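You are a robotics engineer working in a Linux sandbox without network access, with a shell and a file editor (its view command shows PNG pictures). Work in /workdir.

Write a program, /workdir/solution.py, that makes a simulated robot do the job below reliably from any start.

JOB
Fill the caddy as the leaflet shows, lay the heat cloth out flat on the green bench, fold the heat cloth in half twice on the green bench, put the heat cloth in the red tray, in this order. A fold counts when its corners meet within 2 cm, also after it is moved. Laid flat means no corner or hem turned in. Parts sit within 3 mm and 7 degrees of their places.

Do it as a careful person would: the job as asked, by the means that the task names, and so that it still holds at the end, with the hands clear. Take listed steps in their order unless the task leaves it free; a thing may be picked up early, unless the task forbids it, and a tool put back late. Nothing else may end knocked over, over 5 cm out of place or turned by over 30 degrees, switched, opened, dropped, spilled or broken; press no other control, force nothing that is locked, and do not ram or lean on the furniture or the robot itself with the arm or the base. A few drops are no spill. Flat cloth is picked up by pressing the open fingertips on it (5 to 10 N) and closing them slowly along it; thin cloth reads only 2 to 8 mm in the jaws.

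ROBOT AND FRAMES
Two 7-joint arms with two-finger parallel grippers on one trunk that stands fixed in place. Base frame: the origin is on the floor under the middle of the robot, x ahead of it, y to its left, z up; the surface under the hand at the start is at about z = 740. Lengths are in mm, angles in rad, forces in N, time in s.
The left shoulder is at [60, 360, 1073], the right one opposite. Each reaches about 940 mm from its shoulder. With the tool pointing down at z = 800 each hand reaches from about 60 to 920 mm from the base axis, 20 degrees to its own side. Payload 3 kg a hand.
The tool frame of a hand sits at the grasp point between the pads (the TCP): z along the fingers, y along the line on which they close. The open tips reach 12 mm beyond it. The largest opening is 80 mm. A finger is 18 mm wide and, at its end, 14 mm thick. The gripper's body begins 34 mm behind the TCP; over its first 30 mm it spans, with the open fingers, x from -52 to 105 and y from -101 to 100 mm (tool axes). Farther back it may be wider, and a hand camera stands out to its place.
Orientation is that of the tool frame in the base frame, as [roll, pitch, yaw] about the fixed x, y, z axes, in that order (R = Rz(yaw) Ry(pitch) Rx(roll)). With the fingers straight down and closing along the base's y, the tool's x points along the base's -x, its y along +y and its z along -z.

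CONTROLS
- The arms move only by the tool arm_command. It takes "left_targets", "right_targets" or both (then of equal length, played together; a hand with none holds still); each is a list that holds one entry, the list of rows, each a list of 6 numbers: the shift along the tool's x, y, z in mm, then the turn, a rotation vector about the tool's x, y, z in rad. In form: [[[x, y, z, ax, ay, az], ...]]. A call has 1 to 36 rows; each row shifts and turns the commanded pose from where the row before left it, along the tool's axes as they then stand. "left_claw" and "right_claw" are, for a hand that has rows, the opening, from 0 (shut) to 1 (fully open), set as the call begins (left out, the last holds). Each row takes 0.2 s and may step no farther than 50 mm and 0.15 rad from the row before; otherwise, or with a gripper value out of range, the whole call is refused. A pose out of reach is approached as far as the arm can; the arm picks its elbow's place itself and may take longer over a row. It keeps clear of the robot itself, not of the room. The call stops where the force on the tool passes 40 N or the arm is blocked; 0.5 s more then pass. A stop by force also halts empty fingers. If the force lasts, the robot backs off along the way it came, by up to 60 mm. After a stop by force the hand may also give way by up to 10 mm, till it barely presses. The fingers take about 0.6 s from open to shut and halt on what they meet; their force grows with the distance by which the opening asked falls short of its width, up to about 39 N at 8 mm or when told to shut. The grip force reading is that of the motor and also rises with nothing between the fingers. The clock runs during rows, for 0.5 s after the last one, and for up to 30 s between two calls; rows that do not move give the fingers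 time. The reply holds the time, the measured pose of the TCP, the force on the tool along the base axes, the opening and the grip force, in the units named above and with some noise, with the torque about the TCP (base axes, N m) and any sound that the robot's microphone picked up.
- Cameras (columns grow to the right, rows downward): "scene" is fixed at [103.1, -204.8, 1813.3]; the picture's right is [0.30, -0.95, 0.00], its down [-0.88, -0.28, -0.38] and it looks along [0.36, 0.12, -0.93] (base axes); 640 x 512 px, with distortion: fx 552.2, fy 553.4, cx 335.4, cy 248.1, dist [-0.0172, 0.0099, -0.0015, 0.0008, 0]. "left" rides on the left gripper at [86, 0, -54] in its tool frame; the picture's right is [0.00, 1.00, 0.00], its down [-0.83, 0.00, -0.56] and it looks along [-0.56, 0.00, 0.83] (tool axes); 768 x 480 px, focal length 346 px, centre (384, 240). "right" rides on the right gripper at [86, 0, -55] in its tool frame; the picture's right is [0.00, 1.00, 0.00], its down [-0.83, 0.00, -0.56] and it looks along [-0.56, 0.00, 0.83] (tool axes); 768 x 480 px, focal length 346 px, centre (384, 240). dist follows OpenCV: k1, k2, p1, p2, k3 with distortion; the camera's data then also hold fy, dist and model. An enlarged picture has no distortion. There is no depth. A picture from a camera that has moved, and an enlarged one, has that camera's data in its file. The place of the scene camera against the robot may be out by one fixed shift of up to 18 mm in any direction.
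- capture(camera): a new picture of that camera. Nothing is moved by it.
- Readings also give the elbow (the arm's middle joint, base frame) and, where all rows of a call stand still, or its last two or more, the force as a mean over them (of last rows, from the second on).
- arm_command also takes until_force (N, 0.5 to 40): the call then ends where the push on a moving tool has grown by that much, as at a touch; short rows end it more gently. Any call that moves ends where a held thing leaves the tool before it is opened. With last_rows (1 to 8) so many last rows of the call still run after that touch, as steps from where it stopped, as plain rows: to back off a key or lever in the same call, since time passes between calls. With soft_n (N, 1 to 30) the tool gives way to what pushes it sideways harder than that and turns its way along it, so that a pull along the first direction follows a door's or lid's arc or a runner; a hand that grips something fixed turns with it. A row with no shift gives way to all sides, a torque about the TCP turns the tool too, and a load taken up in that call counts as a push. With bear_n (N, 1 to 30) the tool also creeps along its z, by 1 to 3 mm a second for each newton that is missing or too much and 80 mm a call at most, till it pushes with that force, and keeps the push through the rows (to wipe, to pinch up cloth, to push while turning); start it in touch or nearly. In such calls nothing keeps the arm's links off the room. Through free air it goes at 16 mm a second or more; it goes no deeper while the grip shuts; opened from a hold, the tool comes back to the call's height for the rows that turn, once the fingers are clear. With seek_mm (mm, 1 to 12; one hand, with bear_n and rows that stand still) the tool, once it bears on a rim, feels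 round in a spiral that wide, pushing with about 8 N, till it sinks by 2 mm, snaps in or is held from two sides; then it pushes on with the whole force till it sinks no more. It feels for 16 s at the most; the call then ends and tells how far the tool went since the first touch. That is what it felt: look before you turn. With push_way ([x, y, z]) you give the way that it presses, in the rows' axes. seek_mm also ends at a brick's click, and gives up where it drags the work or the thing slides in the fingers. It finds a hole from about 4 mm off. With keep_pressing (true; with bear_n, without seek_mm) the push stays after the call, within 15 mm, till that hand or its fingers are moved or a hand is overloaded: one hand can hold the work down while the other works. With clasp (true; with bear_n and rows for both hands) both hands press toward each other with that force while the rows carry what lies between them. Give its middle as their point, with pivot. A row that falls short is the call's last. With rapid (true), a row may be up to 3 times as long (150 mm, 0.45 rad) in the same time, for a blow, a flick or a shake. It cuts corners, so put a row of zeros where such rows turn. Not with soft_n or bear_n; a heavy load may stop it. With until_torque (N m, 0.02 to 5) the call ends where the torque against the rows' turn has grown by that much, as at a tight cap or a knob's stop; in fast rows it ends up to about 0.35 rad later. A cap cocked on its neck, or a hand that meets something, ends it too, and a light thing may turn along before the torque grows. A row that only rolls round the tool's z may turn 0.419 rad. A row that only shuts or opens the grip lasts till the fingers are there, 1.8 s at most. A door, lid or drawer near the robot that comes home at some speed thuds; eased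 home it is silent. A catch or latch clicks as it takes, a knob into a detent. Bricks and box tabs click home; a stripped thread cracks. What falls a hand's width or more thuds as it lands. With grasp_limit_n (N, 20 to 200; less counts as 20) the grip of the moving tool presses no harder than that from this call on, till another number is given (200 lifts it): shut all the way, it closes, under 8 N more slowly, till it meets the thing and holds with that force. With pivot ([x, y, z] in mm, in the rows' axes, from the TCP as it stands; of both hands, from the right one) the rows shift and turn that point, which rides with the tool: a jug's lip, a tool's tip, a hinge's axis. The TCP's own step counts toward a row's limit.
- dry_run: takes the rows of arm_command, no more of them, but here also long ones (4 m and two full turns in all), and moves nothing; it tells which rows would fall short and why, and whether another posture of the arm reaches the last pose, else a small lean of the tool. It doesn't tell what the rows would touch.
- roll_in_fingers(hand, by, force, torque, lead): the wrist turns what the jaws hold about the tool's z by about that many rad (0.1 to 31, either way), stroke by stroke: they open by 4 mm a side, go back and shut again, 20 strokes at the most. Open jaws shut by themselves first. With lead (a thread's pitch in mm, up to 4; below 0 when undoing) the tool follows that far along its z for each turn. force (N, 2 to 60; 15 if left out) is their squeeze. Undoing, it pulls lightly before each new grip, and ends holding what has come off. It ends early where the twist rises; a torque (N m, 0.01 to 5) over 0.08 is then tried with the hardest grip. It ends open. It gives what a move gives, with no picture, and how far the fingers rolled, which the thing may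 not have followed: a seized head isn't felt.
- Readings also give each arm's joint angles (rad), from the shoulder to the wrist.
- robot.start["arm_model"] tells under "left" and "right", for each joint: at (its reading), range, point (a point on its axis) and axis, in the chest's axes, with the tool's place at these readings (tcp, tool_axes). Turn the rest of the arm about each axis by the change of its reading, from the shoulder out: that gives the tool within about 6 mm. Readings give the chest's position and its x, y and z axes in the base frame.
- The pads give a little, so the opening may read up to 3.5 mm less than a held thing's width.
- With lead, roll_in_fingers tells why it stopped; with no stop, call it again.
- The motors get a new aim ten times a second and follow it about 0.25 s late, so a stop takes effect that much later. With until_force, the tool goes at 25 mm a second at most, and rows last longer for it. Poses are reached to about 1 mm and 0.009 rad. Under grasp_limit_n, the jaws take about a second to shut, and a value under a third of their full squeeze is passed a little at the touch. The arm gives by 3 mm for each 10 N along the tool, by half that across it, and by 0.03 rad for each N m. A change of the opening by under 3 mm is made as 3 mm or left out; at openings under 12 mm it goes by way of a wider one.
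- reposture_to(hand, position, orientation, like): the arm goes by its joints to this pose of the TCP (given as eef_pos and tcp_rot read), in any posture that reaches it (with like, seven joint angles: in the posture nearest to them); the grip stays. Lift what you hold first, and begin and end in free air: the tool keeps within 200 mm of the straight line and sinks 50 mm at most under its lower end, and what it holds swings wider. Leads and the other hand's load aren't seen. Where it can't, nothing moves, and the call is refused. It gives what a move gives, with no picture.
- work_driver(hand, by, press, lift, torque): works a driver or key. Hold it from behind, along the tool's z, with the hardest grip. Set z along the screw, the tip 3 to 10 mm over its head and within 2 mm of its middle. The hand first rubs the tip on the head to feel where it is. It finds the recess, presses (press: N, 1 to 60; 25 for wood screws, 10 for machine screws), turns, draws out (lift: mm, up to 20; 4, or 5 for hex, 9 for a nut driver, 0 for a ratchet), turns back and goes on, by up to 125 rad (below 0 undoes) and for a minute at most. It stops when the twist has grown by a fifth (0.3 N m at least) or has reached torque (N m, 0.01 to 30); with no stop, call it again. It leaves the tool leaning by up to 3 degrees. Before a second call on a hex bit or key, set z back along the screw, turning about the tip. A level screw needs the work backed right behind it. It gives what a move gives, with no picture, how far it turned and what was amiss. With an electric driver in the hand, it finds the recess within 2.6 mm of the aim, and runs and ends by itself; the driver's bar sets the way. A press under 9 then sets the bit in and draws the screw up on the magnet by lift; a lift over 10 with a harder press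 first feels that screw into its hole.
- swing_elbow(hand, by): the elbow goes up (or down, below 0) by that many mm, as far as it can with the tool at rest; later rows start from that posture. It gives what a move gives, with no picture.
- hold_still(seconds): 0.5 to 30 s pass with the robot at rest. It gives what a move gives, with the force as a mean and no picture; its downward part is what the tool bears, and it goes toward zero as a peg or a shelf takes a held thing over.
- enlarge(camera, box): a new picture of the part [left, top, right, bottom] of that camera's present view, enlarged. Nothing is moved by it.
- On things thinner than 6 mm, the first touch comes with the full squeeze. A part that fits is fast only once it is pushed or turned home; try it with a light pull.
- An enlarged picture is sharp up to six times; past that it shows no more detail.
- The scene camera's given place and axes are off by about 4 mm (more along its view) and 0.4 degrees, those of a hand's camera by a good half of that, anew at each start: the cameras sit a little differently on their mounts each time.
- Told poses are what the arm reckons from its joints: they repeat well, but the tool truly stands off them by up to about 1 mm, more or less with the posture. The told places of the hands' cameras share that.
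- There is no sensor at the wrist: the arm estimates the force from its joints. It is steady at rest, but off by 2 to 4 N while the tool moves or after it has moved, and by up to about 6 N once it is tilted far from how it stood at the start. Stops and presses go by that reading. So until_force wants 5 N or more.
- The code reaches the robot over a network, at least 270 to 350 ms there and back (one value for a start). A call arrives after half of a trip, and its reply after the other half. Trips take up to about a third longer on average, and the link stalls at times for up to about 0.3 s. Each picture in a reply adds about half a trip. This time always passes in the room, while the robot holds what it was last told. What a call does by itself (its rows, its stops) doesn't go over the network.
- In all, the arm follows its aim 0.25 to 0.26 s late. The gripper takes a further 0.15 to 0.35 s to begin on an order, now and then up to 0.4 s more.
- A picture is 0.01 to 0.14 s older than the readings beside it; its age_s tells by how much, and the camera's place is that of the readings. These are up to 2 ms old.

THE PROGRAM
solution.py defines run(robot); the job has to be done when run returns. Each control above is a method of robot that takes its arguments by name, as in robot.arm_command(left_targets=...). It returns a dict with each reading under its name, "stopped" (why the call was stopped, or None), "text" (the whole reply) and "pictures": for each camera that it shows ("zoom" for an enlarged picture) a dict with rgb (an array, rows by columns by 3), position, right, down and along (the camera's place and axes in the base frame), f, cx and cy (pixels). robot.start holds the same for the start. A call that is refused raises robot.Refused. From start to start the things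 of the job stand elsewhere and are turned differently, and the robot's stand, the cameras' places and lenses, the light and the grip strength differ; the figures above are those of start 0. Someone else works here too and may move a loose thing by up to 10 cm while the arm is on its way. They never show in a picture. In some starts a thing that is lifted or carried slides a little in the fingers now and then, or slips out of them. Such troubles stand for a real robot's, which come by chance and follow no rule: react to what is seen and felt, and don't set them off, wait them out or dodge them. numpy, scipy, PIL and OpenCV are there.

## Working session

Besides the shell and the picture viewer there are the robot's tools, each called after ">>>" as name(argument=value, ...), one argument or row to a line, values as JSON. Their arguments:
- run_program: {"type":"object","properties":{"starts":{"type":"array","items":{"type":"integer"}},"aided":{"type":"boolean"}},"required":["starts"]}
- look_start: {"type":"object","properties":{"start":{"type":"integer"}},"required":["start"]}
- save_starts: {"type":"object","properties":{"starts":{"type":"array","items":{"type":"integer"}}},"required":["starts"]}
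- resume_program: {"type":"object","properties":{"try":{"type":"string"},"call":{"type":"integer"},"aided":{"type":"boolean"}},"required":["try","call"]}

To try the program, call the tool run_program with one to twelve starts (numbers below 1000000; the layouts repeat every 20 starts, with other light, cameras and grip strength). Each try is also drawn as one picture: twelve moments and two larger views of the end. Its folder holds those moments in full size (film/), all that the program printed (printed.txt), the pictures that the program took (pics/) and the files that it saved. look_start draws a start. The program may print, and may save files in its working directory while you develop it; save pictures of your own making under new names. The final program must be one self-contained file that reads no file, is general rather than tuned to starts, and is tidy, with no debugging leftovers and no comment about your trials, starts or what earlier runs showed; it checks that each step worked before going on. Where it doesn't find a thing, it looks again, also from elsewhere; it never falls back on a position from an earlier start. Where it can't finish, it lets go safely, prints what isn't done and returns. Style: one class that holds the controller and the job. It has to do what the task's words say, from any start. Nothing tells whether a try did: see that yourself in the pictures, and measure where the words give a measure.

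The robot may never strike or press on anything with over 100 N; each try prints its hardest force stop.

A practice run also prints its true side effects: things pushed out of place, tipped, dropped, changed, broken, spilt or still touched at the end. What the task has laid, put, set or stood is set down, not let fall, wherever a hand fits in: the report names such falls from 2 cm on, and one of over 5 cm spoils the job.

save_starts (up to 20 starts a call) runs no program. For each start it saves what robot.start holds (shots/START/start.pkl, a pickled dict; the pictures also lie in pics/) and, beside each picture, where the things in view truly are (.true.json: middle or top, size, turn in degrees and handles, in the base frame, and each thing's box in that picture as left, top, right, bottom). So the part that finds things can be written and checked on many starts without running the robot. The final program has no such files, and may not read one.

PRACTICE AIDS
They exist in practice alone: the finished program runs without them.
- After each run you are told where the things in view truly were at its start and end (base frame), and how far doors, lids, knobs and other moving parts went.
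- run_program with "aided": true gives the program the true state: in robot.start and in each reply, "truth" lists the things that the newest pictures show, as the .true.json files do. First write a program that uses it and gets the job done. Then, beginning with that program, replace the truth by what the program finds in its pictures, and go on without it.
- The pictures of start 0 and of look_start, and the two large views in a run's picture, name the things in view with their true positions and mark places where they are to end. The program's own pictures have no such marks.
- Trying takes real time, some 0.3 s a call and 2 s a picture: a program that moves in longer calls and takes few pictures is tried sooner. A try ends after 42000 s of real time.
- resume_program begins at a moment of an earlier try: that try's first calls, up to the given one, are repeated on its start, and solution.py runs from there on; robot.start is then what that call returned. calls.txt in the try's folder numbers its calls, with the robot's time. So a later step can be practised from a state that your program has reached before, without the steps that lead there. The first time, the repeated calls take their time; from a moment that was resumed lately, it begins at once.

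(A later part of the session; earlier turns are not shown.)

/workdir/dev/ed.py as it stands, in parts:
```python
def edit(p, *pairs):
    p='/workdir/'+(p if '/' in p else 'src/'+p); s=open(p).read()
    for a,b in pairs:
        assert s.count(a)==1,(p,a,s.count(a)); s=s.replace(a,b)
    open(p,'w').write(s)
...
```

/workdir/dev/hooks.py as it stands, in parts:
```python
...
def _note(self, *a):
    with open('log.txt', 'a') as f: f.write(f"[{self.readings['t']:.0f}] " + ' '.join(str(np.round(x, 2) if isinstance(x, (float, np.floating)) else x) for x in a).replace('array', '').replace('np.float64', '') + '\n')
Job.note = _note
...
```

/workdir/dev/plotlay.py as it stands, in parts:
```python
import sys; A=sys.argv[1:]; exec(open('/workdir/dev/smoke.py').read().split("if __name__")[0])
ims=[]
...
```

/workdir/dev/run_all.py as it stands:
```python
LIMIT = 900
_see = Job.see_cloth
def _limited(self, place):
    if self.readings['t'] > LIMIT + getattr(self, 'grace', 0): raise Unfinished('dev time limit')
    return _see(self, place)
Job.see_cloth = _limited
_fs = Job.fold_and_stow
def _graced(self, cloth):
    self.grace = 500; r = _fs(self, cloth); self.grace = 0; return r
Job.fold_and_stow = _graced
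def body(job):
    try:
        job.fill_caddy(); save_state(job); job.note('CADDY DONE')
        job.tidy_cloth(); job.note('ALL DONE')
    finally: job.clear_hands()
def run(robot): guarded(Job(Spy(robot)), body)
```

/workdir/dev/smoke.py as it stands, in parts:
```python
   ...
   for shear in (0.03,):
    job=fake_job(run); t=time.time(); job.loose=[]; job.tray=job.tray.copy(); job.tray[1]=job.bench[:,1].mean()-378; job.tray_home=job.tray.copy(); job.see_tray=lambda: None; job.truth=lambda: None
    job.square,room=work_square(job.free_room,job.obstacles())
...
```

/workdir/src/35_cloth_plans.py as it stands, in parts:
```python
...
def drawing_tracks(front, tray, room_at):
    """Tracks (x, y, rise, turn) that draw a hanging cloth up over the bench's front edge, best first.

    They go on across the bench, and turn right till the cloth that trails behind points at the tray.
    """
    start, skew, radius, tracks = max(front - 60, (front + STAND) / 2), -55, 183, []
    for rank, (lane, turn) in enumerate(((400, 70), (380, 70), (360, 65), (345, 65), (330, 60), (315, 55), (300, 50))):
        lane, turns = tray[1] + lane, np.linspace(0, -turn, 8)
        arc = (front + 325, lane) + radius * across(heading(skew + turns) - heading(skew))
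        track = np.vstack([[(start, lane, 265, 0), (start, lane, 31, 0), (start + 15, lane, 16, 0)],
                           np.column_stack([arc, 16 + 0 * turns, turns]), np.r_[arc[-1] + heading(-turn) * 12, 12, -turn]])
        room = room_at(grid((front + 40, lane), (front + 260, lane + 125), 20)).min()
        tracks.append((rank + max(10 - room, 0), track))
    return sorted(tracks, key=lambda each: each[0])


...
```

```bash
cd /workdir && python3 - <<'E'
import sys; sys.path.insert(0,'dev')
from ed import *
edit('35_cloth_plans.py',('''    for rank, (lane, turn) in enumerate(((400, 70), (380, 70), (360, 65), (345, 65), (330, 60), (315, 55), (300, 50))):
        lane, turns = tray[1] + lane, np.linspace(0, -turn, 8)
        arc = (front + 325, lane) + radius''','''    for (beside, turn), run in product(((400, 70), (370, 70), (345, 65), (330, 60), (315, 55), (300, 50)), (325, 295, 265)):
        lane, turns = tray[1] + beside, np.linspace(0, -turn, 8)
        arc = (front + run, lane) + radius'''),('''        tracks.append((rank + max(10 - room, 0), track))''','''        tracks.append((max(10 - room, 0) - 0.05 * beside - 0.5 * turn - 0.3 * run, track))'''))
edit('dev/smoke.py',("job.tray=job.tray.copy(); job.tray[1]=job.bench[:,1].mean()-378; job.tray_home=job.tray.copy();","job.tray=np.array(job.tray if job.tray_home is None else job.tray_home); job.tray_home=job.tray.copy();"))
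E
Q=1 timeout 550 python dev/smoke.py 107_start{173,174,175,176,177,178,179,180,181,183,184} 104_start{155,157,158,165,167,171} | sed 's/array//g; s/np.float64//g' | cut -c1-260
```

```text
2229 solution.py
start173 [ 440. -438.    0.] sq [ 490. -150.   25.] 34.0 half [ 470. -150.  204.] q (([ 519., -177.,  -70.]), (45.0), ('r', ([ 24., -22.]), ([ 190.,  -33., 1016.,   90.,   23.,    0.]), -148)) -135.2192217222692 [ 368. -510.   -0.] 7.4
start174 [ 542. -381.    0.] sq [520. -60.   0.] 35.0 half [470. -30. 178.] q (([ 621., -164.,  -65.]), (45.0), ('r', ([ -2., -22.]), ([ 260.,  -31., 1016.,   90.,   23.,    0.]), -157)) -134.54267784063086 [ 470. -453.    0.] 3.2
start175 [ 437. -336.    0.] sq [520. -90.   5.] 39.0 half [490. -70.   3.] q (([ 519., -105.,  -70.]), (-45.0), ('r', ([ 3., 22.]), ([ 190.,   29., 1016.,   90.,  -23.,    0.]), -174)) -135.3655868435136 [ 365. -408.   90.] 7.0
start176 [ 542. -384.    0.] sq [ 540. -110.    5.] 41.0 half [490. -90. 183.] q (([ 619., -123.,  -70.]), (-45.0), ('r', ([183.,  22.]), ([ 260.,   11., 1016.,   90.,  -23.,    0.]), -169)) -135.26299868032174 [ 470. -456.   90.] 4.8
start177 [ 542. -387.    0.] sq [ 540. -150.    5.] 35.0 half [ 510. -150.  183.] q (([ 623., -173.,  -60.]), (-45.0), ('r', ([183.,  22.]), ([ 260.,  -62., 1016.,   90.,  -23.,    0.]), -140)) -134.29607604636044 [ 470. -459.   91.] 6.9
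start178 [ 488. -333.    0.] sq [510. -70.  15.] 36.0 half [510. -70. 193.] q (([ 571., -116.,  -65.]), (-45.0), ('r', ([193.,  22.]), ([ 215.,    7., 1016.,   90.,  -23.,    0.]), -160)) -134.30717668202408 [ 416. -405.   91.] 6.6
start179 [ 587. -384.    0.] sq [570. -10.   0.] 33.0 half [530. -30. 178.] q (([ 608., -123.,  -70.]), (45.0), ('r', ([ -2., -22.]), ([ 309.,   21., 1016.,   90.,   23.,    0.]), -136)) -135.0077318156604 [ 515. -456.   -0.] 3.2
start180 [ 437. -486.    0.] sq [ 480. -120.   20.] 40.0 half [510. -70.  18.] q None None [ 400. -480.   20.] 2.5
start181 [ 539. -435.    0.] sq [530. -60.   0.] 43.0 half [490. -70. 178.] q (([ 620., -218.,  -65.]), (45.0), ('r', ([ -2., -22.]), ([ 258.,  -85., 1016.,   90.,   23.,    0.]), -169)) -134.78452114115305 [ 467. -507.    0.] 3.1
start183 [ 440. -336.    0.] sq [550. -20.   0.] 36.0 half [490. -10.  -2.] q (([519., -75., -70.]), (45.0), ('r', ([178., -22.]), ([ 190.,   69., 1016.,   90.,   23.,    0.]), -175)) -135.2192217222692 [ 368. -408.   -0.] 4.0
start184 [ 539. -435.    0.] sq [ 550. -190.    0.] 42.0 half [ 570. -150.   -2.] q (([ 619., -174.,  -70.]), (-45.0), ('r', ([-2., 22.]), ([ 260.,  -40., 1016.,   90.,  -23.,    0.]), -162)) -134.31121961878887 [ 467. -507.   91.] 6.2
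start155 [ 440. -333.    0.] sq [520. -90.   5.] 39.0 half [490. -70.   3.] q (([ 516., -102.,  -70.]), (-45.0), ('r', ([ 3., 22.]), ([ 188.,   32., 1016.,   90.,  -23.,    0.]), -168)) -133.9663823140498 [ 368. -405.   91.] 7.3
start157 [ 539. -384.    0.] sq [ 550. -150.    0.] 41.0 half [ 550. -150.   -2.] q (([ 628., -174.,  -55.]), (-45.0), ('r', ([-2., 22.]), ([ 265.,  -74., 1016.,   90.,  -23.,    0.]), -143)) -134.91789472774298 [ 467. -456.   90.] 7.0
start158 [ 488. -336.    0.] sq [510. -60.  15.] 36.0 half [510. -70. 193.] q (([ 571., -119.,  -65.]), (-45.0), ('r', ([193.,  22.]), ([ 215.,    4., 1016.,   90.,  -23.,    0.]), -160)) -134.30719095728853 [ 416. -408.   91.] 6.8
start165 [ 539. -384.    0.] sq [ 530. -140.   10.] 19.0 half [ 550. -150.  -10.] q (([ 623., -174.,  -55.]), (-45.0), ('r', ([-10.,  22.]), ([ 260.,  -74., 1016.,   90.,  -23.,    0.]), -141)) -134.13988083472336 [ 467. -456.   91.] 7.9
start167 [ 440. -432.    0.] sq [ 520. -160.   10.] 51.0 half [ 510. -170.  188.] q (([ 519., -171.,  -70.]), (45.0), ('r', ([  8., -22.]), ([ 190.,  -27., 1016.,   90.,   23.,    0.]), -146)) -135.2192217222692 [ 368. -504.   -0.] 5.9
start171 [ 488. -339.    0.] sq [510. -20.   0.] 38.0 half [550. -10.  -2.] q (([ 564., -108.,  -70.]), (45.0), ('r', ([178., -22.]), ([ 212.,   36., 1016.,   90.,   23.,    0.]), -163)) -135.298277595412 [ 416. -411.   -0.] 4.1
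```

```bash
cd /workdir && wc -l src/*.py dev/hooks.py dev/run_all.py && cat src/35_cloth_plans.py
```

```text
   501 src/10_vision.py
   164 src/20_hand.py
   192 src/30_cloth_vision.py
   307 src/35_cloth_plans.py
   174 src/40_control.py
   307 src/50_caddy.py
   276 src/60_cloth.py
   181 src/70_fold.py
   111 dev/hooks.py
    16 dev/run_all.py
  2229 total


# ---------------------------------------------------------------- planning for the cloth
# A pinch has a place, an opening, and the direction along which it raises a ridge of cloth.

FINGERTIP = np.array([0.0, 0.0, 12.0])
HANG = 1120.0   # height from which the cloth hangs free
INSET = 15.0    # how far from a side of the cloth the fingers take it
STAND = 160.0   # x of the front of the robot's own stand


def hem_pinch(cloth, hold, side):
    """The pinch that takes a hold by its hem ahead (side 1) or back (-1). It is worth more on flat cloth.

    One fingertip stands on the bench, and the other draws the hem up against it.
    """
    hem = hold.hems[int(side < 0)]
    inward = across(hem) * side
    place = hold.place + hem * (hold.angle < 125) * (INSET + max(90 - hold.angle, 0) / 3)
    edge = (cloth.outline - place) @ np.transpose([hem, inward])
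    place = place + inward * (15 + edge[(np.abs(edge) < (11, 6)).all(1), 1].min(initial=0))
    under = place + grid((-7, -7), (8, 30), 7).reshape(-1, 2) @ [hem, inward]
    heights = np.where(value_at(cloth, cloth.mask, under) > 0.5, value_at(cloth, cloth.heights, under), 25)
    return Record(place=place, along=bearing(hem), opening=39, roll=2.0 * side, kind='corner' if hold.angle < 125 else 'hem',
                  worth=hold.worth * np.interp(np.percentile(heights, 70), (5, 12, 25), (1, 0.7, 0.3)))


def hand_points(pose):
    """Points on the bulky parts of a hand."""
    body = [(x, y, -z) for x in (-27, 27) for y in range(-100, 101, 25) for z in (35, 100)]
    rest = [(x, 0, -z) for x in (-52, 106) for z in (48, 100)] + [(*point, -180) for point in ring(58, 12)[0]]
    return pose[:3] + orientation(pose).apply(body + rest)


def hands_apart(rows):
    """Whether the hands keep clear of each other in each row of their poses."""
    return all(clearance(one, 80, hand_points(other))[0] > 18 for row in rows for one, other in combinations(row, 2))


def bench_poses(hand, place, yaw, roll, opening, points):
    """The poses with the fingertips on the bench that are in reach and clear, best first, with their costs."""
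    poses = np.array([
        pose_with(FINGERTIP, at(place, BENCH + np.abs(np.sin(np.radians([pitch, roll]))) @ (9, opening / 2 + 12)),
                  tool_pose(place, 0, yaw, pitch, roll)) for pitch in (0, -8, 8, -16, 16, -24, 24, 32)])
    poses = poses[np.maximum(strain(hand, poses), strain(hand, raised(poses, 900))) < 0]
    rooms = clearance(poses, opening, points[norm(points[:, :2] - place) < 300], closing=True) if len(poses) else []
    return sorted(((pose, 0.25 * abs(pose[4]) + 0.7 * max(15 - room, 0))
                   for pose, room in zip(poses, rooms) if room > 5), key=lambda each: each[1])


def bench_pose(*arguments):
    """The best of these poses, or None, with its cost."""
    return next(iter(bench_poses(*arguments)), (None, np.inf))


def air_pose(hand, place, height, yaw, wish=(0, 0)):
    """A pose in the air, with its pitch and roll as near to a wish as the arm's reach allows."""
    leans = sorted(product(range(-40, 41, 10), repeat=2), key=lambda lean: np.hypot(*lean))
    poses = np.array([tool_pose(place, height, yaw, *np.add(wish, lean)) for lean in leans])
    return poses[np.maximum(strain(hand, poses), 0).argmin()]


def room_along(path, opening, points):
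    """How near the hand comes to any of the points on its way through the poses."""
    return clearance(np.linspace(path[:-1], path[1:], 8).reshape(-1, 6), opening, points).min()


def laying_path(hand, place, yaw, back, height, points):
    """The slanting way on which a hand lays hanging cloth down at a place, or None if it has no room."""
    for end, _ in bench_poses(hand, place, yaw, 0, 40, points):
        path = np.array([air_pose(hand, place + back * share, 765 + (height - 765) * share, yaw, end[4:])
                         for share in (1, 0.75, 0.5, 0.25)]
                        + [end + np.r_[10 * unit(back), 13, 0, 0, 0], end + (0, 0, 5, 0, 0, 0)])
        if room_along(np.vstack([path, raised(end, 900)]), 36, points) > 10:
            return path
    return None


def facing(station):
    """The poses of hands that face each other at a station: (x, y, height, direction, distance)."""
    x, y, height, angle, span = station
    return {hand: air_pose(hand, (x, y) - heading(angle + yaw) * span / 2, height, angle + yaw)
            for hand, yaw in OUTWARD.items()}


def pinch_plans(pinches, points):
    """Ways to make one or two pinches, best first: the pose of each hand, its pinch, and a cost."""
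    plans = []
    for hands in (['left', 'right'], ['right', 'left']):
        held = dict(zip(hands, pinches))
        if len(held) == 2 and unit(held['left'].place - held['right'].place)[1] < -0.1:
            continue
        options = []
        for hand, pinch in held.items():
            other = held.get(OTHER[hand])
            line = bearing(other.place - pinch.place) if other else pinch.along
            natural = OUTWARD[hand] + wrap(line - OUTWARD[hand]) + wrap(pinch.along - line)
            options.append([
                [(pose, cost + 0.08 * abs(turn) * bool(other) + 4 * (wrap(line - OUTWARD[hand] + 20) / 90) ** 2)
                 for pose, cost in bench_poses(hand, pinch.place, natural + turn, pinch.roll * (-1 if turn else 1),
                                               pinch.opening, points)] for turn in (0, -180, 180)])
        for leans in product(*options):
            for choice in sorted(product(*leans), key=lambda choice: sum(cost for _, cost in choice)):
                poses, costs = zip(*choice)
                if len(poses) == 1 or clearance(poses[0], 80, hand_points(poses[1]))[0] > 20:
                    plans.append(Record(poses=dict(zip(hands, poses)), pinches=held, cost=sum(costs)))
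                    break
    return sorted(plans, key=lambda plan: plan.cost)


def spreading_plans(cloth, holds, points):
    """Ways to take the cloth by two holds that seem to be on one hem, or else by one hold, best first."""
    firsts, seconds = ([(hold, hem_pinch(cloth, hold, side)) for hold in holds] for side in (1, -1))
    choices = [(pinch.worth - 1, [pinch]) for _, pinch in firsts + seconds]
    for (first, one), (second, other) in product(firsts, seconds):
        hem, span = (second.along - first.along) % (2.0 * len(cloth.outline)), norm(second.place - first.place)
        if hem < CLOTH + 50 and norm(other.place - one.place) > 135:
            choices.append((one.worth + other.worth + np.interp(hem / span, (1.3, 1.8), (0.8, 0))
                            + np.interp(span, (150, 230, 305, 318, 342, 360), (0, 0.2, 0.25, 0.45, 0.45, -0.4)), [one, other]))
    choices.sort(key=lambda choice: -choice[0])
    for first in range(0, len(choices), 8):
        plans = [(plan.cost - 70 * worth, plan) for worth, pinches in choices[first:first + 8]
                 for plan in pinch_plans(pinches, points)[:3]]
        yield from (plan for _, plan in sorted(plans, key=lambda each: each[0])[:6])


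def pats(spots, between):
    """Stations (ahead, rise) at which shut fingertips press down gently, with their rise in between."""
    return [(spot, rise) for spot in spots for rise in (between, 4, 2.8, 1.8, 0.9, 0, 0, 0, 2, between)]


def track(place, way, stations):
    """The points, with their heights over the bench, of stations (ahead, rise) from a place on."""
    return np.array([np.r_[place + way * ahead, rise] for ahead, rise in stations])


def smoothing(flaw, tries):
    """The track of shut fingertips that mends a flaw.

    A tent would roll under if stroked: its ridge is pressed inward and down, and then drawn out again. What is
    turned in on top opens under a light stroke, and its crease is pressed. A pleat that stays is pulled out.
    """
    if flaw.tent and flaw.lack < 20:
        ridge = min(1.2 * flaw.lack - 18, 0)
        stations = ([(ridge, flaw.height + 6), (ridge - 1, flaw.height), (0.3 * ridge - 12, 0.55 * flaw.height)]
                    + pats([-17], 3)[2:-2] + [(flaw.lack * share - 17, 0.9) for share in (0.25, 0.5, 0.75, 1)]
                    + pats([flaw.lack - 17], 5)[4:])
    elif tries and flaw.lack > 12:
        stations = pats([-20], 12)[:-2] + [(min(flaw.lack, 40) - 18, 0)]
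    else:
        creases = [spot for spot in (-24, -15, -6, 3, 12) if min(flaw.lack, 20) - 30 < spot < flaw.lack - 3]
        stations = [(-flaw.lack - 28, 3.2)] + pats(creases, 3.2) + [(flaw.lack + 14, 3.2)]
    return track(flaw.place, flaw.way, stations)


def rubbing_plans(cloth, spots, way, pinned, points):
    """Ways to lead shut fingertips along a track, best first. If asked, the other hand pins the cloth."""
    inside = cloth.cells[grown(cloth.mask, -20)]
    pins = [(inside[norm(inside - spots[0, :2] + turned(way, turn) * distance).argmin()], abs(turn) / 5)
            for turn, distance in product((0, -35, 35), (170, 230))] if pinned else []
    plans = []
    for pin, cost in pins + [(None, 100)]:
        tips = [Record(place=spot, along=bearing(way * side), opening=0, roll=0.0, kind='rub')
                for spot, side in ((spots[-1, :2], -1), (pin, 1)) if spot is not None]
        for plan in pinch_plans(tips, points)[:3]:
            plan.hand, *others = plan.poses
            plan.track = plan.poses[plan.hand] + np.pad(spots - at(spots[-1], 0), ((0, 0), (0, 3)))
            start = plan.poses[plan.hand] = plan.track[0] + (0, 0, 1.2, 0, 0, 0)
            plan.cost += cost
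            if clearance(start, 0, points)[0] > 5 and all(
                    clearance(start, 0, hand_points(plan.poses[other]))[0] > 20 for other in others):
                plans.append(plan)
    return sorted(plans, key=lambda plan: plan.cost)


def halving_paths(poses, place):
    """Each hand's way to lift the cloth, lay it at a pose, and press the new crease forward and flat.

    The way down is shallow at first, so that the hems trail, and then drags the layers no more.
    """
    stations = [(-240, 196), (-240, 171), (-82, 110), (-38, 60), (-7, 20), (0, 7),
                (2, 26), (4, 18), (11, 13), (16, 8), (19, 2)]
    left, right = poses['left'], poses['right']
    middle, turn = (left + right)[:2] / 2, wrap(place[2] + 90 - bearing(left - right), 180)
    return {hand: np.array([pose + (0, 0, 196, 0, 0, 0)] + [
        np.r_[placed((65 + ahead, 0), place) + turned(pose[:2] - middle, turn), pose[2:] + (rise, turn, 0, 0)]
        for ahead, rise in stations]) for hand, pose in poses.items()}


def ridge_pinch(middle, inward):
    """The pinch that raises a ridge square to a hem."""
    return Record(place=middle + inward * INSET, along=bearing(inward), kind='fold', opening=45, roll=0.0)


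def halving_plans(middles, room_at, points):
    """Ways to pinch both ends of a middle line of the flat cloth and lay it folded at a place, best first."""
    area = np.vstack([ring(1.0, 40, square=True)[0], (0, 0)]) * (CLOTH / 4 + 45, CLOTH / 2) - (45, 0)
    plans = [plan for ends in (middles[::2], middles[1::2])
             for plan in pinch_plans([ridge_pinch(end, unit(other - end)) for end, other in (ends, ends[::-1])], points)]
    for plan in sorted(plans, key=lambda plan: plan.cost):
        facing_angle = bearing(plan.poses['left'] - plan.poses['right']) - 90
        angles = facing_angle + np.add.outer((0, -20, 20, -45, 45, -70, 70, 90), (0, 180)).ravel()
        ways = ((place, halving_paths(plan.poses, place)) for place in resting_places(room_at, area, angles, (500, -70)))
        free = ((place, paths) for place, paths in ways if all(
            strain(hand, path).max() < 0 and room_along(path[2:7], 40, points) > 10 for hand, path in paths.items()))
        for place, paths in islice(free, 4):
            turn = wrap(place[2] - facing_angle, 180)
            yield Record(**vars(plan), place=place, paths=paths, turn=turn, below=place[2] - turn)


def drawing_tracks(front, tray, room_at):
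    """Tracks (x, y, rise, turn) that draw a hanging cloth up over the bench's front edge, best first.

    They go on across the bench, and turn right till the cloth that trails behind points at the tray.
    """
    start, skew, radius, tracks = max(front - 60, (front + STAND) / 2), -55, 183, []
    for (beside, turn), run in product(((400, 70), (370, 70), (345, 65), (330, 60), (315, 55), (300, 50)), (325, 295, 265)):
        lane, turns = tray[1] + beside, np.linspace(0, -turn, 8)
        arc = (front + run, lane) + radius * across(heading(skew + turns) - heading(skew))
        track = np.vstack([[(start, lane, 265, 0), (start, lane, 31, 0), (start + 15, lane, 16, 0)],
                           np.column_stack([arc, 16 + 0 * turns, turns]), np.r_[arc[-1] + heading(-turn) * 12, 12, -turn]])
        room = room_at(grid((front + 40, lane), (front + 260, lane + 125), 20)).min()
        tracks.append((max(10 - room, 0) - 0.05 * beside - 0.5 * turn - 0.3 * run, track))
    return sorted(tracks, key=lambda each: each[0])


def quartering_plans(middle, inward, tracks, points):
    """Ways to take a halved cloth by the middle of its crease and lead it along one of the tracks, best first.

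    The hand leans by 45 degrees as it rises, so that the cloth hangs flat from that point, folded again,
    with all its corners lowest. Drawn over an edge, its layers stay taut and do not shift on each other.
    At last the hand turns back, which bends the held end of the new crease up into a fin.
    """
    bends = [(0, 11.4, 0.25), (0, 10.4, 0.5), (0, 9.4, 0.75), (0, 8.4, 1), (-3, 7.4, 1)]
    spot, plans = middle + inward * 17, []
    for hand, side, turns in product(SHOULDERS, (1, -1), (-360, 0, 360)):
        pinch = pose_with(FINGERTIP, at(spot, BENCH + 3.4), tool_pose(spot, 0, bearing(inward * side) + turns, -22 * side))
        lift = pinch + [np.r_[inward * 30, 120, 0, 10 * side, 0], np.r_[inward * 140, 265, 0, 45 * side, 0]]
        if strain(hand, np.vstack([pinch, raised(pinch, 900), lift])).max() > 0 or clearance(pinch, 42, points)[0] < 8:
            continue
        for (cost, track), yaw in product(tracks, (-270, -90, 90, 270)):
            end, angle, twist = track[-1, :2], track[-1, 3], 45 * side * np.sin(np.radians(yaw))
            lay = [pose_with(FINGERTIP, at(place, BENCH + rise), tool_pose(place, 0, yaw + turn, 23 * side))
                   for *place, rise, turn in track]
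            bend = [pose_with(FINGERTIP, at(end + heading(angle + twist) * ahead, BENCH + rise),
                              lay[-1] + np.r_[0, 0, 0, twist, -45 * side, 0] * share) for ahead, rise, share in bends]
            slack = -strain(hand, np.vstack([pinch, lift, lay, bend])).max()
            if slack > 0 and room_along(np.array(lay + bend[1::3]), 30, points) > 10:
                plans.append(Record(poses={hand: pinch}, paths={hand: np.vstack([lift, lay, bend])}, twist=twist,
                                    pinches={hand: Record(place=spot, along=bearing(inward), opening=42)},
                                    place=np.r_[end - heading(angle) * 88, angle],
                                    cost=cost + abs(yaw - pinch[3]) / 20 - min(slack, 60) / 2))
    return sorted(plans, key=lambda plan: plan.cost)


def stowing_path(grip, angle, tray):
    """The way on which a hand draws the folded cloth, whose diagonal has an angle, square into the tray.

    The cloth trails like a cart, and the hand turns with it. It never hangs, so its layers stay together.
    """
    knots = np.repeat(grip[:2] + grid((-240, -240), (241, 241), 20).reshape(-1, 2), 4, 0)
    corners = tray[2] + np.resize([-135, -45, 45, 135], len(knots))
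    shares = np.linspace(0, 1, 21)[:, None, None]
    points = (1 - shares) ** 2 * grip[:2] + 2 * shares * (1 - shares) * knots + shares ** 2 * (tray[:2] + heading(corners) * 80)
    steps, turns, skews = np.diff(points, axis=0), [0 * corners], []
    for step in steps:
        skews.append(wrap(bearing(step.T) - angle - turns[-1]))
        turns.append(turns[-1] + np.degrees(np.sin(np.radians(skews[-1])) * norm(step) / 150))
    rises = np.minimum(3 + norm(points - grip[:2]), 60)
    paths = grip + np.dstack([points - grip[:2], rises, turns, 0 * points])
    costs = (np.abs(wrap(angle + turns[-1] - corners)) + 0.15 * np.abs(skews).max(0) + 0.02 * norm(steps).sum(0)
             + np.maximum(strain('right', paths.reshape(-1, 6)), 0).reshape(rises.shape).max(0))
    path = paths[1:, costs.argmin()]
    return np.vstack([path, path[-1] + np.r_[heading(corners[costs.argmin()]) * 22, -54, 0, 0, 0]])


def resting_places(room_at, area, angles, wish):
    """Poses near a wish at which the points of an area have room, best first; early angles are liked better."""
    centres = grid((310, -330), (800, 200), 20).reshape(-1, 2)
    found = []
    for rank, angle in enumerate(angles):
        room = room_at(centres[:, None] + turned(area, angle)).min(1)
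        costs = 0.1 * norm(centres - wish) + 2 * rank + np.interp(room, (-200, 15, 35, 70), (700, 40, 8, 0))
        found += [(cost, np.append(centre, angle)) for cost, centre in zip(costs, centres)]
    return [pose for _, pose in sorted(found, key=lambda each: each[0])[:250]]


def work_square(room_at, points):
    """The pose at which the spread cloth has most room while both hands reach its corners, and that room."""
    centres = grid((330, -330), (800, 200), 10).reshape(-1, 2)
    area = np.vstack([ring(1.0, 56, square=True)[0], grid((-1, -1), (1.1, 1.1), 0.4).reshape(-1, 2)]) * CLOTH / 2
    spots = {hand: np.array([(-1, y), (1, y)]) * (CLOTH / 2 - INSET) for hand, y in (('left', 1), ('right', -1))}
    found = []
    for angle in range(-30, 31, 5):
        room = room_at(centres[:, None] + turned(area, angle)).min(1)
        cost = 0.2 * abs(angle) + np.interp(room, (-200, 15, 35, 70), (700, 25, 5, 0))
        for hand, corners in spots.items():
            level = norm(centres[:, None] + turned(corners, angle) - SHOULDERS[hand][:2])
            cost += 0.15 * np.maximum(level.max(1) - 680, 0) + 0.15 * np.maximum(350 - level.min(1), 0)
        found += [(cost[index], np.append(centres[index], angle), room[index]) for index in np.argsort(cost)[:40]]

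    def full_cost(candidate):
        cost, pose, _ = candidate
        return cost + sum(min(bench_pose(hand, place, OUTWARD[hand] + pose[2], 0, 40, points)[1], 40)
                          for hand, corners in spots.items() for place in placed(corners, pose))

    return min(sorted(found, key=lambda candidate: candidate[0])[:200], key=full_cost)[1:]
```

```bash
cd /workdir && cat src/70_fold.py
```

```text
    # ------------------------------------------------------------ folding the cloth

    def lay_folded(self, paths, legs):
        """Lead the held cloth along paths, in legs of (poses, step, rest). False if it was lost or the way was barred."""
        first = 0
        for count, step, rest in legs:
            if not all(map(self.has_cloth, paths)):
                self.put_cloth_down()
                return False
            if not self.move({hand: path[first:first + count] for hand, path in paths.items()}, step=step, rest=rest):
                self.put_cloth_down()
                return False
            first += count
            self.stack(paths, first)
        return True

    def halve(self, cloth):
        """Make the first fold: lift the cloth by its middle line and lay the hanging halves down together.

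        Gives the pose at which it was laid, which points at the crease. None if it failed.
        """
        hands = list(SHOULDERS)
        plan = self.approach(halving_plans(find_middles(cloth)[0], self.free_room, self.obstacles()))
        self.show(cloth, plan, 'HALVE')
        if plan is None:
            self.relay(cloth, find_holds(cloth))
            return None
        self.note('halve to', plan.place, self.mark('inner', plan.below))
        if len(self.pinch(plan.poses, dict.fromkeys(hands, 4))) < 2:
            self.undo_pinch(plan.poses, 45)
            self.rise(hands)
            return None
        if not self.lay_folded(plan.paths, ((1, 15, 0), (2, 25, 4), (2, 35, 0), (2, 18, 0))):
            return None
        self.grip(hands, 30, rows=2)
        self.move({hand: path[7] for hand, path in plan.paths.items()}, step=5)
        self.grip(hands, 0, rows=2)
        self.move({hand: path[8:] for hand, path in plan.paths.items()}, step=3, rest=2)
        self.note('ironed', self.truth())
        self.rise(hands)
        return plan.place

    def quarter(self, cloth, crease):
        """Make the second fold, with one hand at the first crease, where a pinch takes both layers.

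        It ends beside the tray's own place and points at it. Gives the plan, or None if it failed.
        """
        middle, inward = side_toward(cloth, crease)
        tracks = drawing_tracks(self.bench[:, 0].min(), self.tray_home, self.room_at)
        plan = self.approach(quartering_plans(middle, inward, tracks, self.obstacles()))
        self.show(cloth, plan, 'QUARTER')
        if plan is None:
            return None
        hand, = plan.poses
        self.note('quarter to', plan.place, hand, plan.poses[hand], plan.paths[hand][2], self.mark('lower', plan.poses[hand][3] - plan.paths[hand][2][3], plan))
        for nearer, force in ((0, 7), (4, 9), (7, 7)):
            poses = {hand: plan.poses[hand] - np.r_[inward * nearer, 0, 0, 0, 0]}
            if self.pinch(poses, {hand: 10}, force) and 2.8 < self.width(hand) < 6.5:
                break
            self.undo_pinch(poses, 42)
        else:
            self.rise([hand])
            return None
        if not self.lay_folded(plan.paths, ((2, 15, 0), (1, 25, 6), (1, 20, 0), (2, 18, 0), (8, 14, 0), (5, 4, 3))):
            return None
        self.release([hand], 18)
        self.note('quartered', self.truth())
        return plan

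    def is_folded(self, cloth, length, slack, crease):
        """Whether the cloth is a neat rectangle of half its width and a length, with some slack for loose creases."""
        corners, tips, _ = find_corners(cloth)
        sides = np.sort(norm(np.roll(corners, -1, 0) - corners))
        self.note('FOLDED', length, sides, norm(tips - corners), [height_near(cloth, t - w * 8, 8, 50) for t, w in zip(tips, _)], self.truth())
        self.show(cloth, None, f'{sides.round()}')
        excess = sides - np.repeat((CLOTH / 2, length), 2)
        loose = (corners - cloth.centre) @ heading(crease) < -55
        return excess.min() > -12 and excess.max() < slack and (norm(tips - corners) < np.where(loose, 16, 40)).all()

    def stow(self, cloth, angle, twist):
        """Take the folded cloth by the fin at its closed corner, and draw it over the rim into the tray."""
        corners = fit_quadrangle(cloth.outline)
        corner, outward = corners[(corners @ heading(angle)).argmax()], -side_toward(cloth, angle + twist)[1]
        angle = bearing(outward) - twist
        foot = corner - heading(angle - twist) * 19 - outward * 14
        self.note('fin', foot, 'corner', corner, 'angle', angle)
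        plans = []
        for turn in range(-450, 451, 180):
            grip = tool_pose(foot, BENCH + 17.5, bearing(outward) + turn)
            path = stowing_path(grip, angle, self.tray)
            plans.append(Record(poses={'right': grip + np.r_[outward * 12, -1.5, 0, 0, 0]}, paths={'right': path}, grip=grip,
                                pinches={'right': Record(place=foot, along=bearing(outward) + 90, opening=36)},
                                cost=strain('right', path).max() + 0.3 * np.abs(path[:, 3] - 45).max()))
        plan = self.approach(sorted(plans, key=lambda plan: plan.cost)[:2])
        self.show(cloth, plan, 'STOW')
        if plan is None:
            return None
        pose, path = plan.poses['right'], plan.paths['right']
        if self.move({'right': pose + (0, 0, 25, 0, 0, 0)}, step=20) and self.move({'right': pose}, step=5, rest=2):
            for opening, back in ((24, 5), (13, 10)):
                self.move({'right': pose - np.r_[outward * back, 0, 0, 0, 0]}, step=3, opening=opening, rest=1)
            self.move({'right': plan.grip}, step=3, rest=1)
            self.shut(['right'])
            self.note('fin held', self.width('right'), self.truth())
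        drawn = (self.has_cloth('right') and self.width('right') > 2.8 and self.move({'right': path[:-1]}, step=16)
                 and self.has_cloth('right') and self.move({'right': path[-1]}, step=6, rest=1))
        self.note('drawn', drawn, self.width('right'), self.truth(), path[-1])
        self.release(['right'], 18)
        return angle + path[-1, 3] - plan.grip[3] if drawn else None

    def slide_tray(self, goal):
        """Push the tray sideways to a place, by its left wall, with the open fingers."""
        shift = turned(goal[:2] - self.tray[:2], -self.tray[2])[1]
        if abs(shift) < 15:
            return
        way = np.sign(shift)
        start, end, clear = (tool_pose(placed((0, 113 - 11 * way + y), self.tray), BENCH + 26, self.tray[2] + 90)
                             for y in (-20 * way, shift, shift - 8 * way))
        self.park('left')
        self.reach('right', raised(start, 830), 950, 70)
        if self.move({'right': start}, step=5, until_force=10):
            self.move({'right': [end, clear]}, step=8)
        self.rise(['right'])
        self.see_tray()
        self.note('tray', self.tray, goal)

    def make_room(self):
        """Choose where to spread the cloth; if the bench is crowded, slide the tray aside for a while."""
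        if work_square(self.free_room, self.obstacles())[1] < 32:
            self.slide_tray(placed((0, -90), self.tray_home))
        self.square, room = work_square(self.free_room, self.obstacles())
        self.note('square', self.square, room, self.tray)

    def fold_and_stow(self, cloth):
        """Fold the flat cloth twice and put it in the tray. False as soon as a step has gone wrong."""
        place = self.halve(cloth)
        if place is None:
            return False
        cloth = self.see_cloth(place[:2])
        plan = self.is_folded(cloth, CLOTH, 18, place[2]) and self.quarter(cloth, place[2])
        if not plan:
            cloth = self.see_cloth(place[:2])
            self.unfold(cloth, place[2] + 180)
            return False
        place, angle = plan.place[:2], plan.place[2]
        self.slide_tray(self.tray_home)
        cloth = self.see_cloth(place)
        if not self.is_folded(cloth, CLOTH / 2, 25, angle):
            self.unfold(cloth, angle + 180)
            return False
        angle = self.stow(cloth, angle, plan.twist)
        if angle is None:
            return False
        self.see_tray()
        cloth = self.see_cloth(self.tray[:2])
        return self.is_folded(cloth, CLOTH / 2, 25, angle) and np.abs(turned(cloth.outline - self.tray[:2], -self.tray[2])).max() < 118

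    def tidy_cloth(self):
        """Spread the cloth, fold it twice and put it in the tray. After a mishap, spread it anew."""
        self.see_tray()
        for hand in SHOULDERS:
            self.align_camera(hand)
        self.see_tray()
        self.tray_home = self.tray
        for attempt in range(5):
            self.note('ATTEMPT', attempt)
            self.make_room()
            cloth = self.spread_cloth(24)
            save_state(self)
            if self.fold_and_stow(cloth):
                return
        raise Unfinished('the cloth is not folded and in the tray')

    def clear_hands(self):
        """Set down whatever is still held, bring the tray back to its place, and take the hands away."""
        if self.square is not None:
            self.put_cloth_down()
            self.slide_tray(self.tray_home)
        for hand in SHOULDERS:
            self.park(hand)
```

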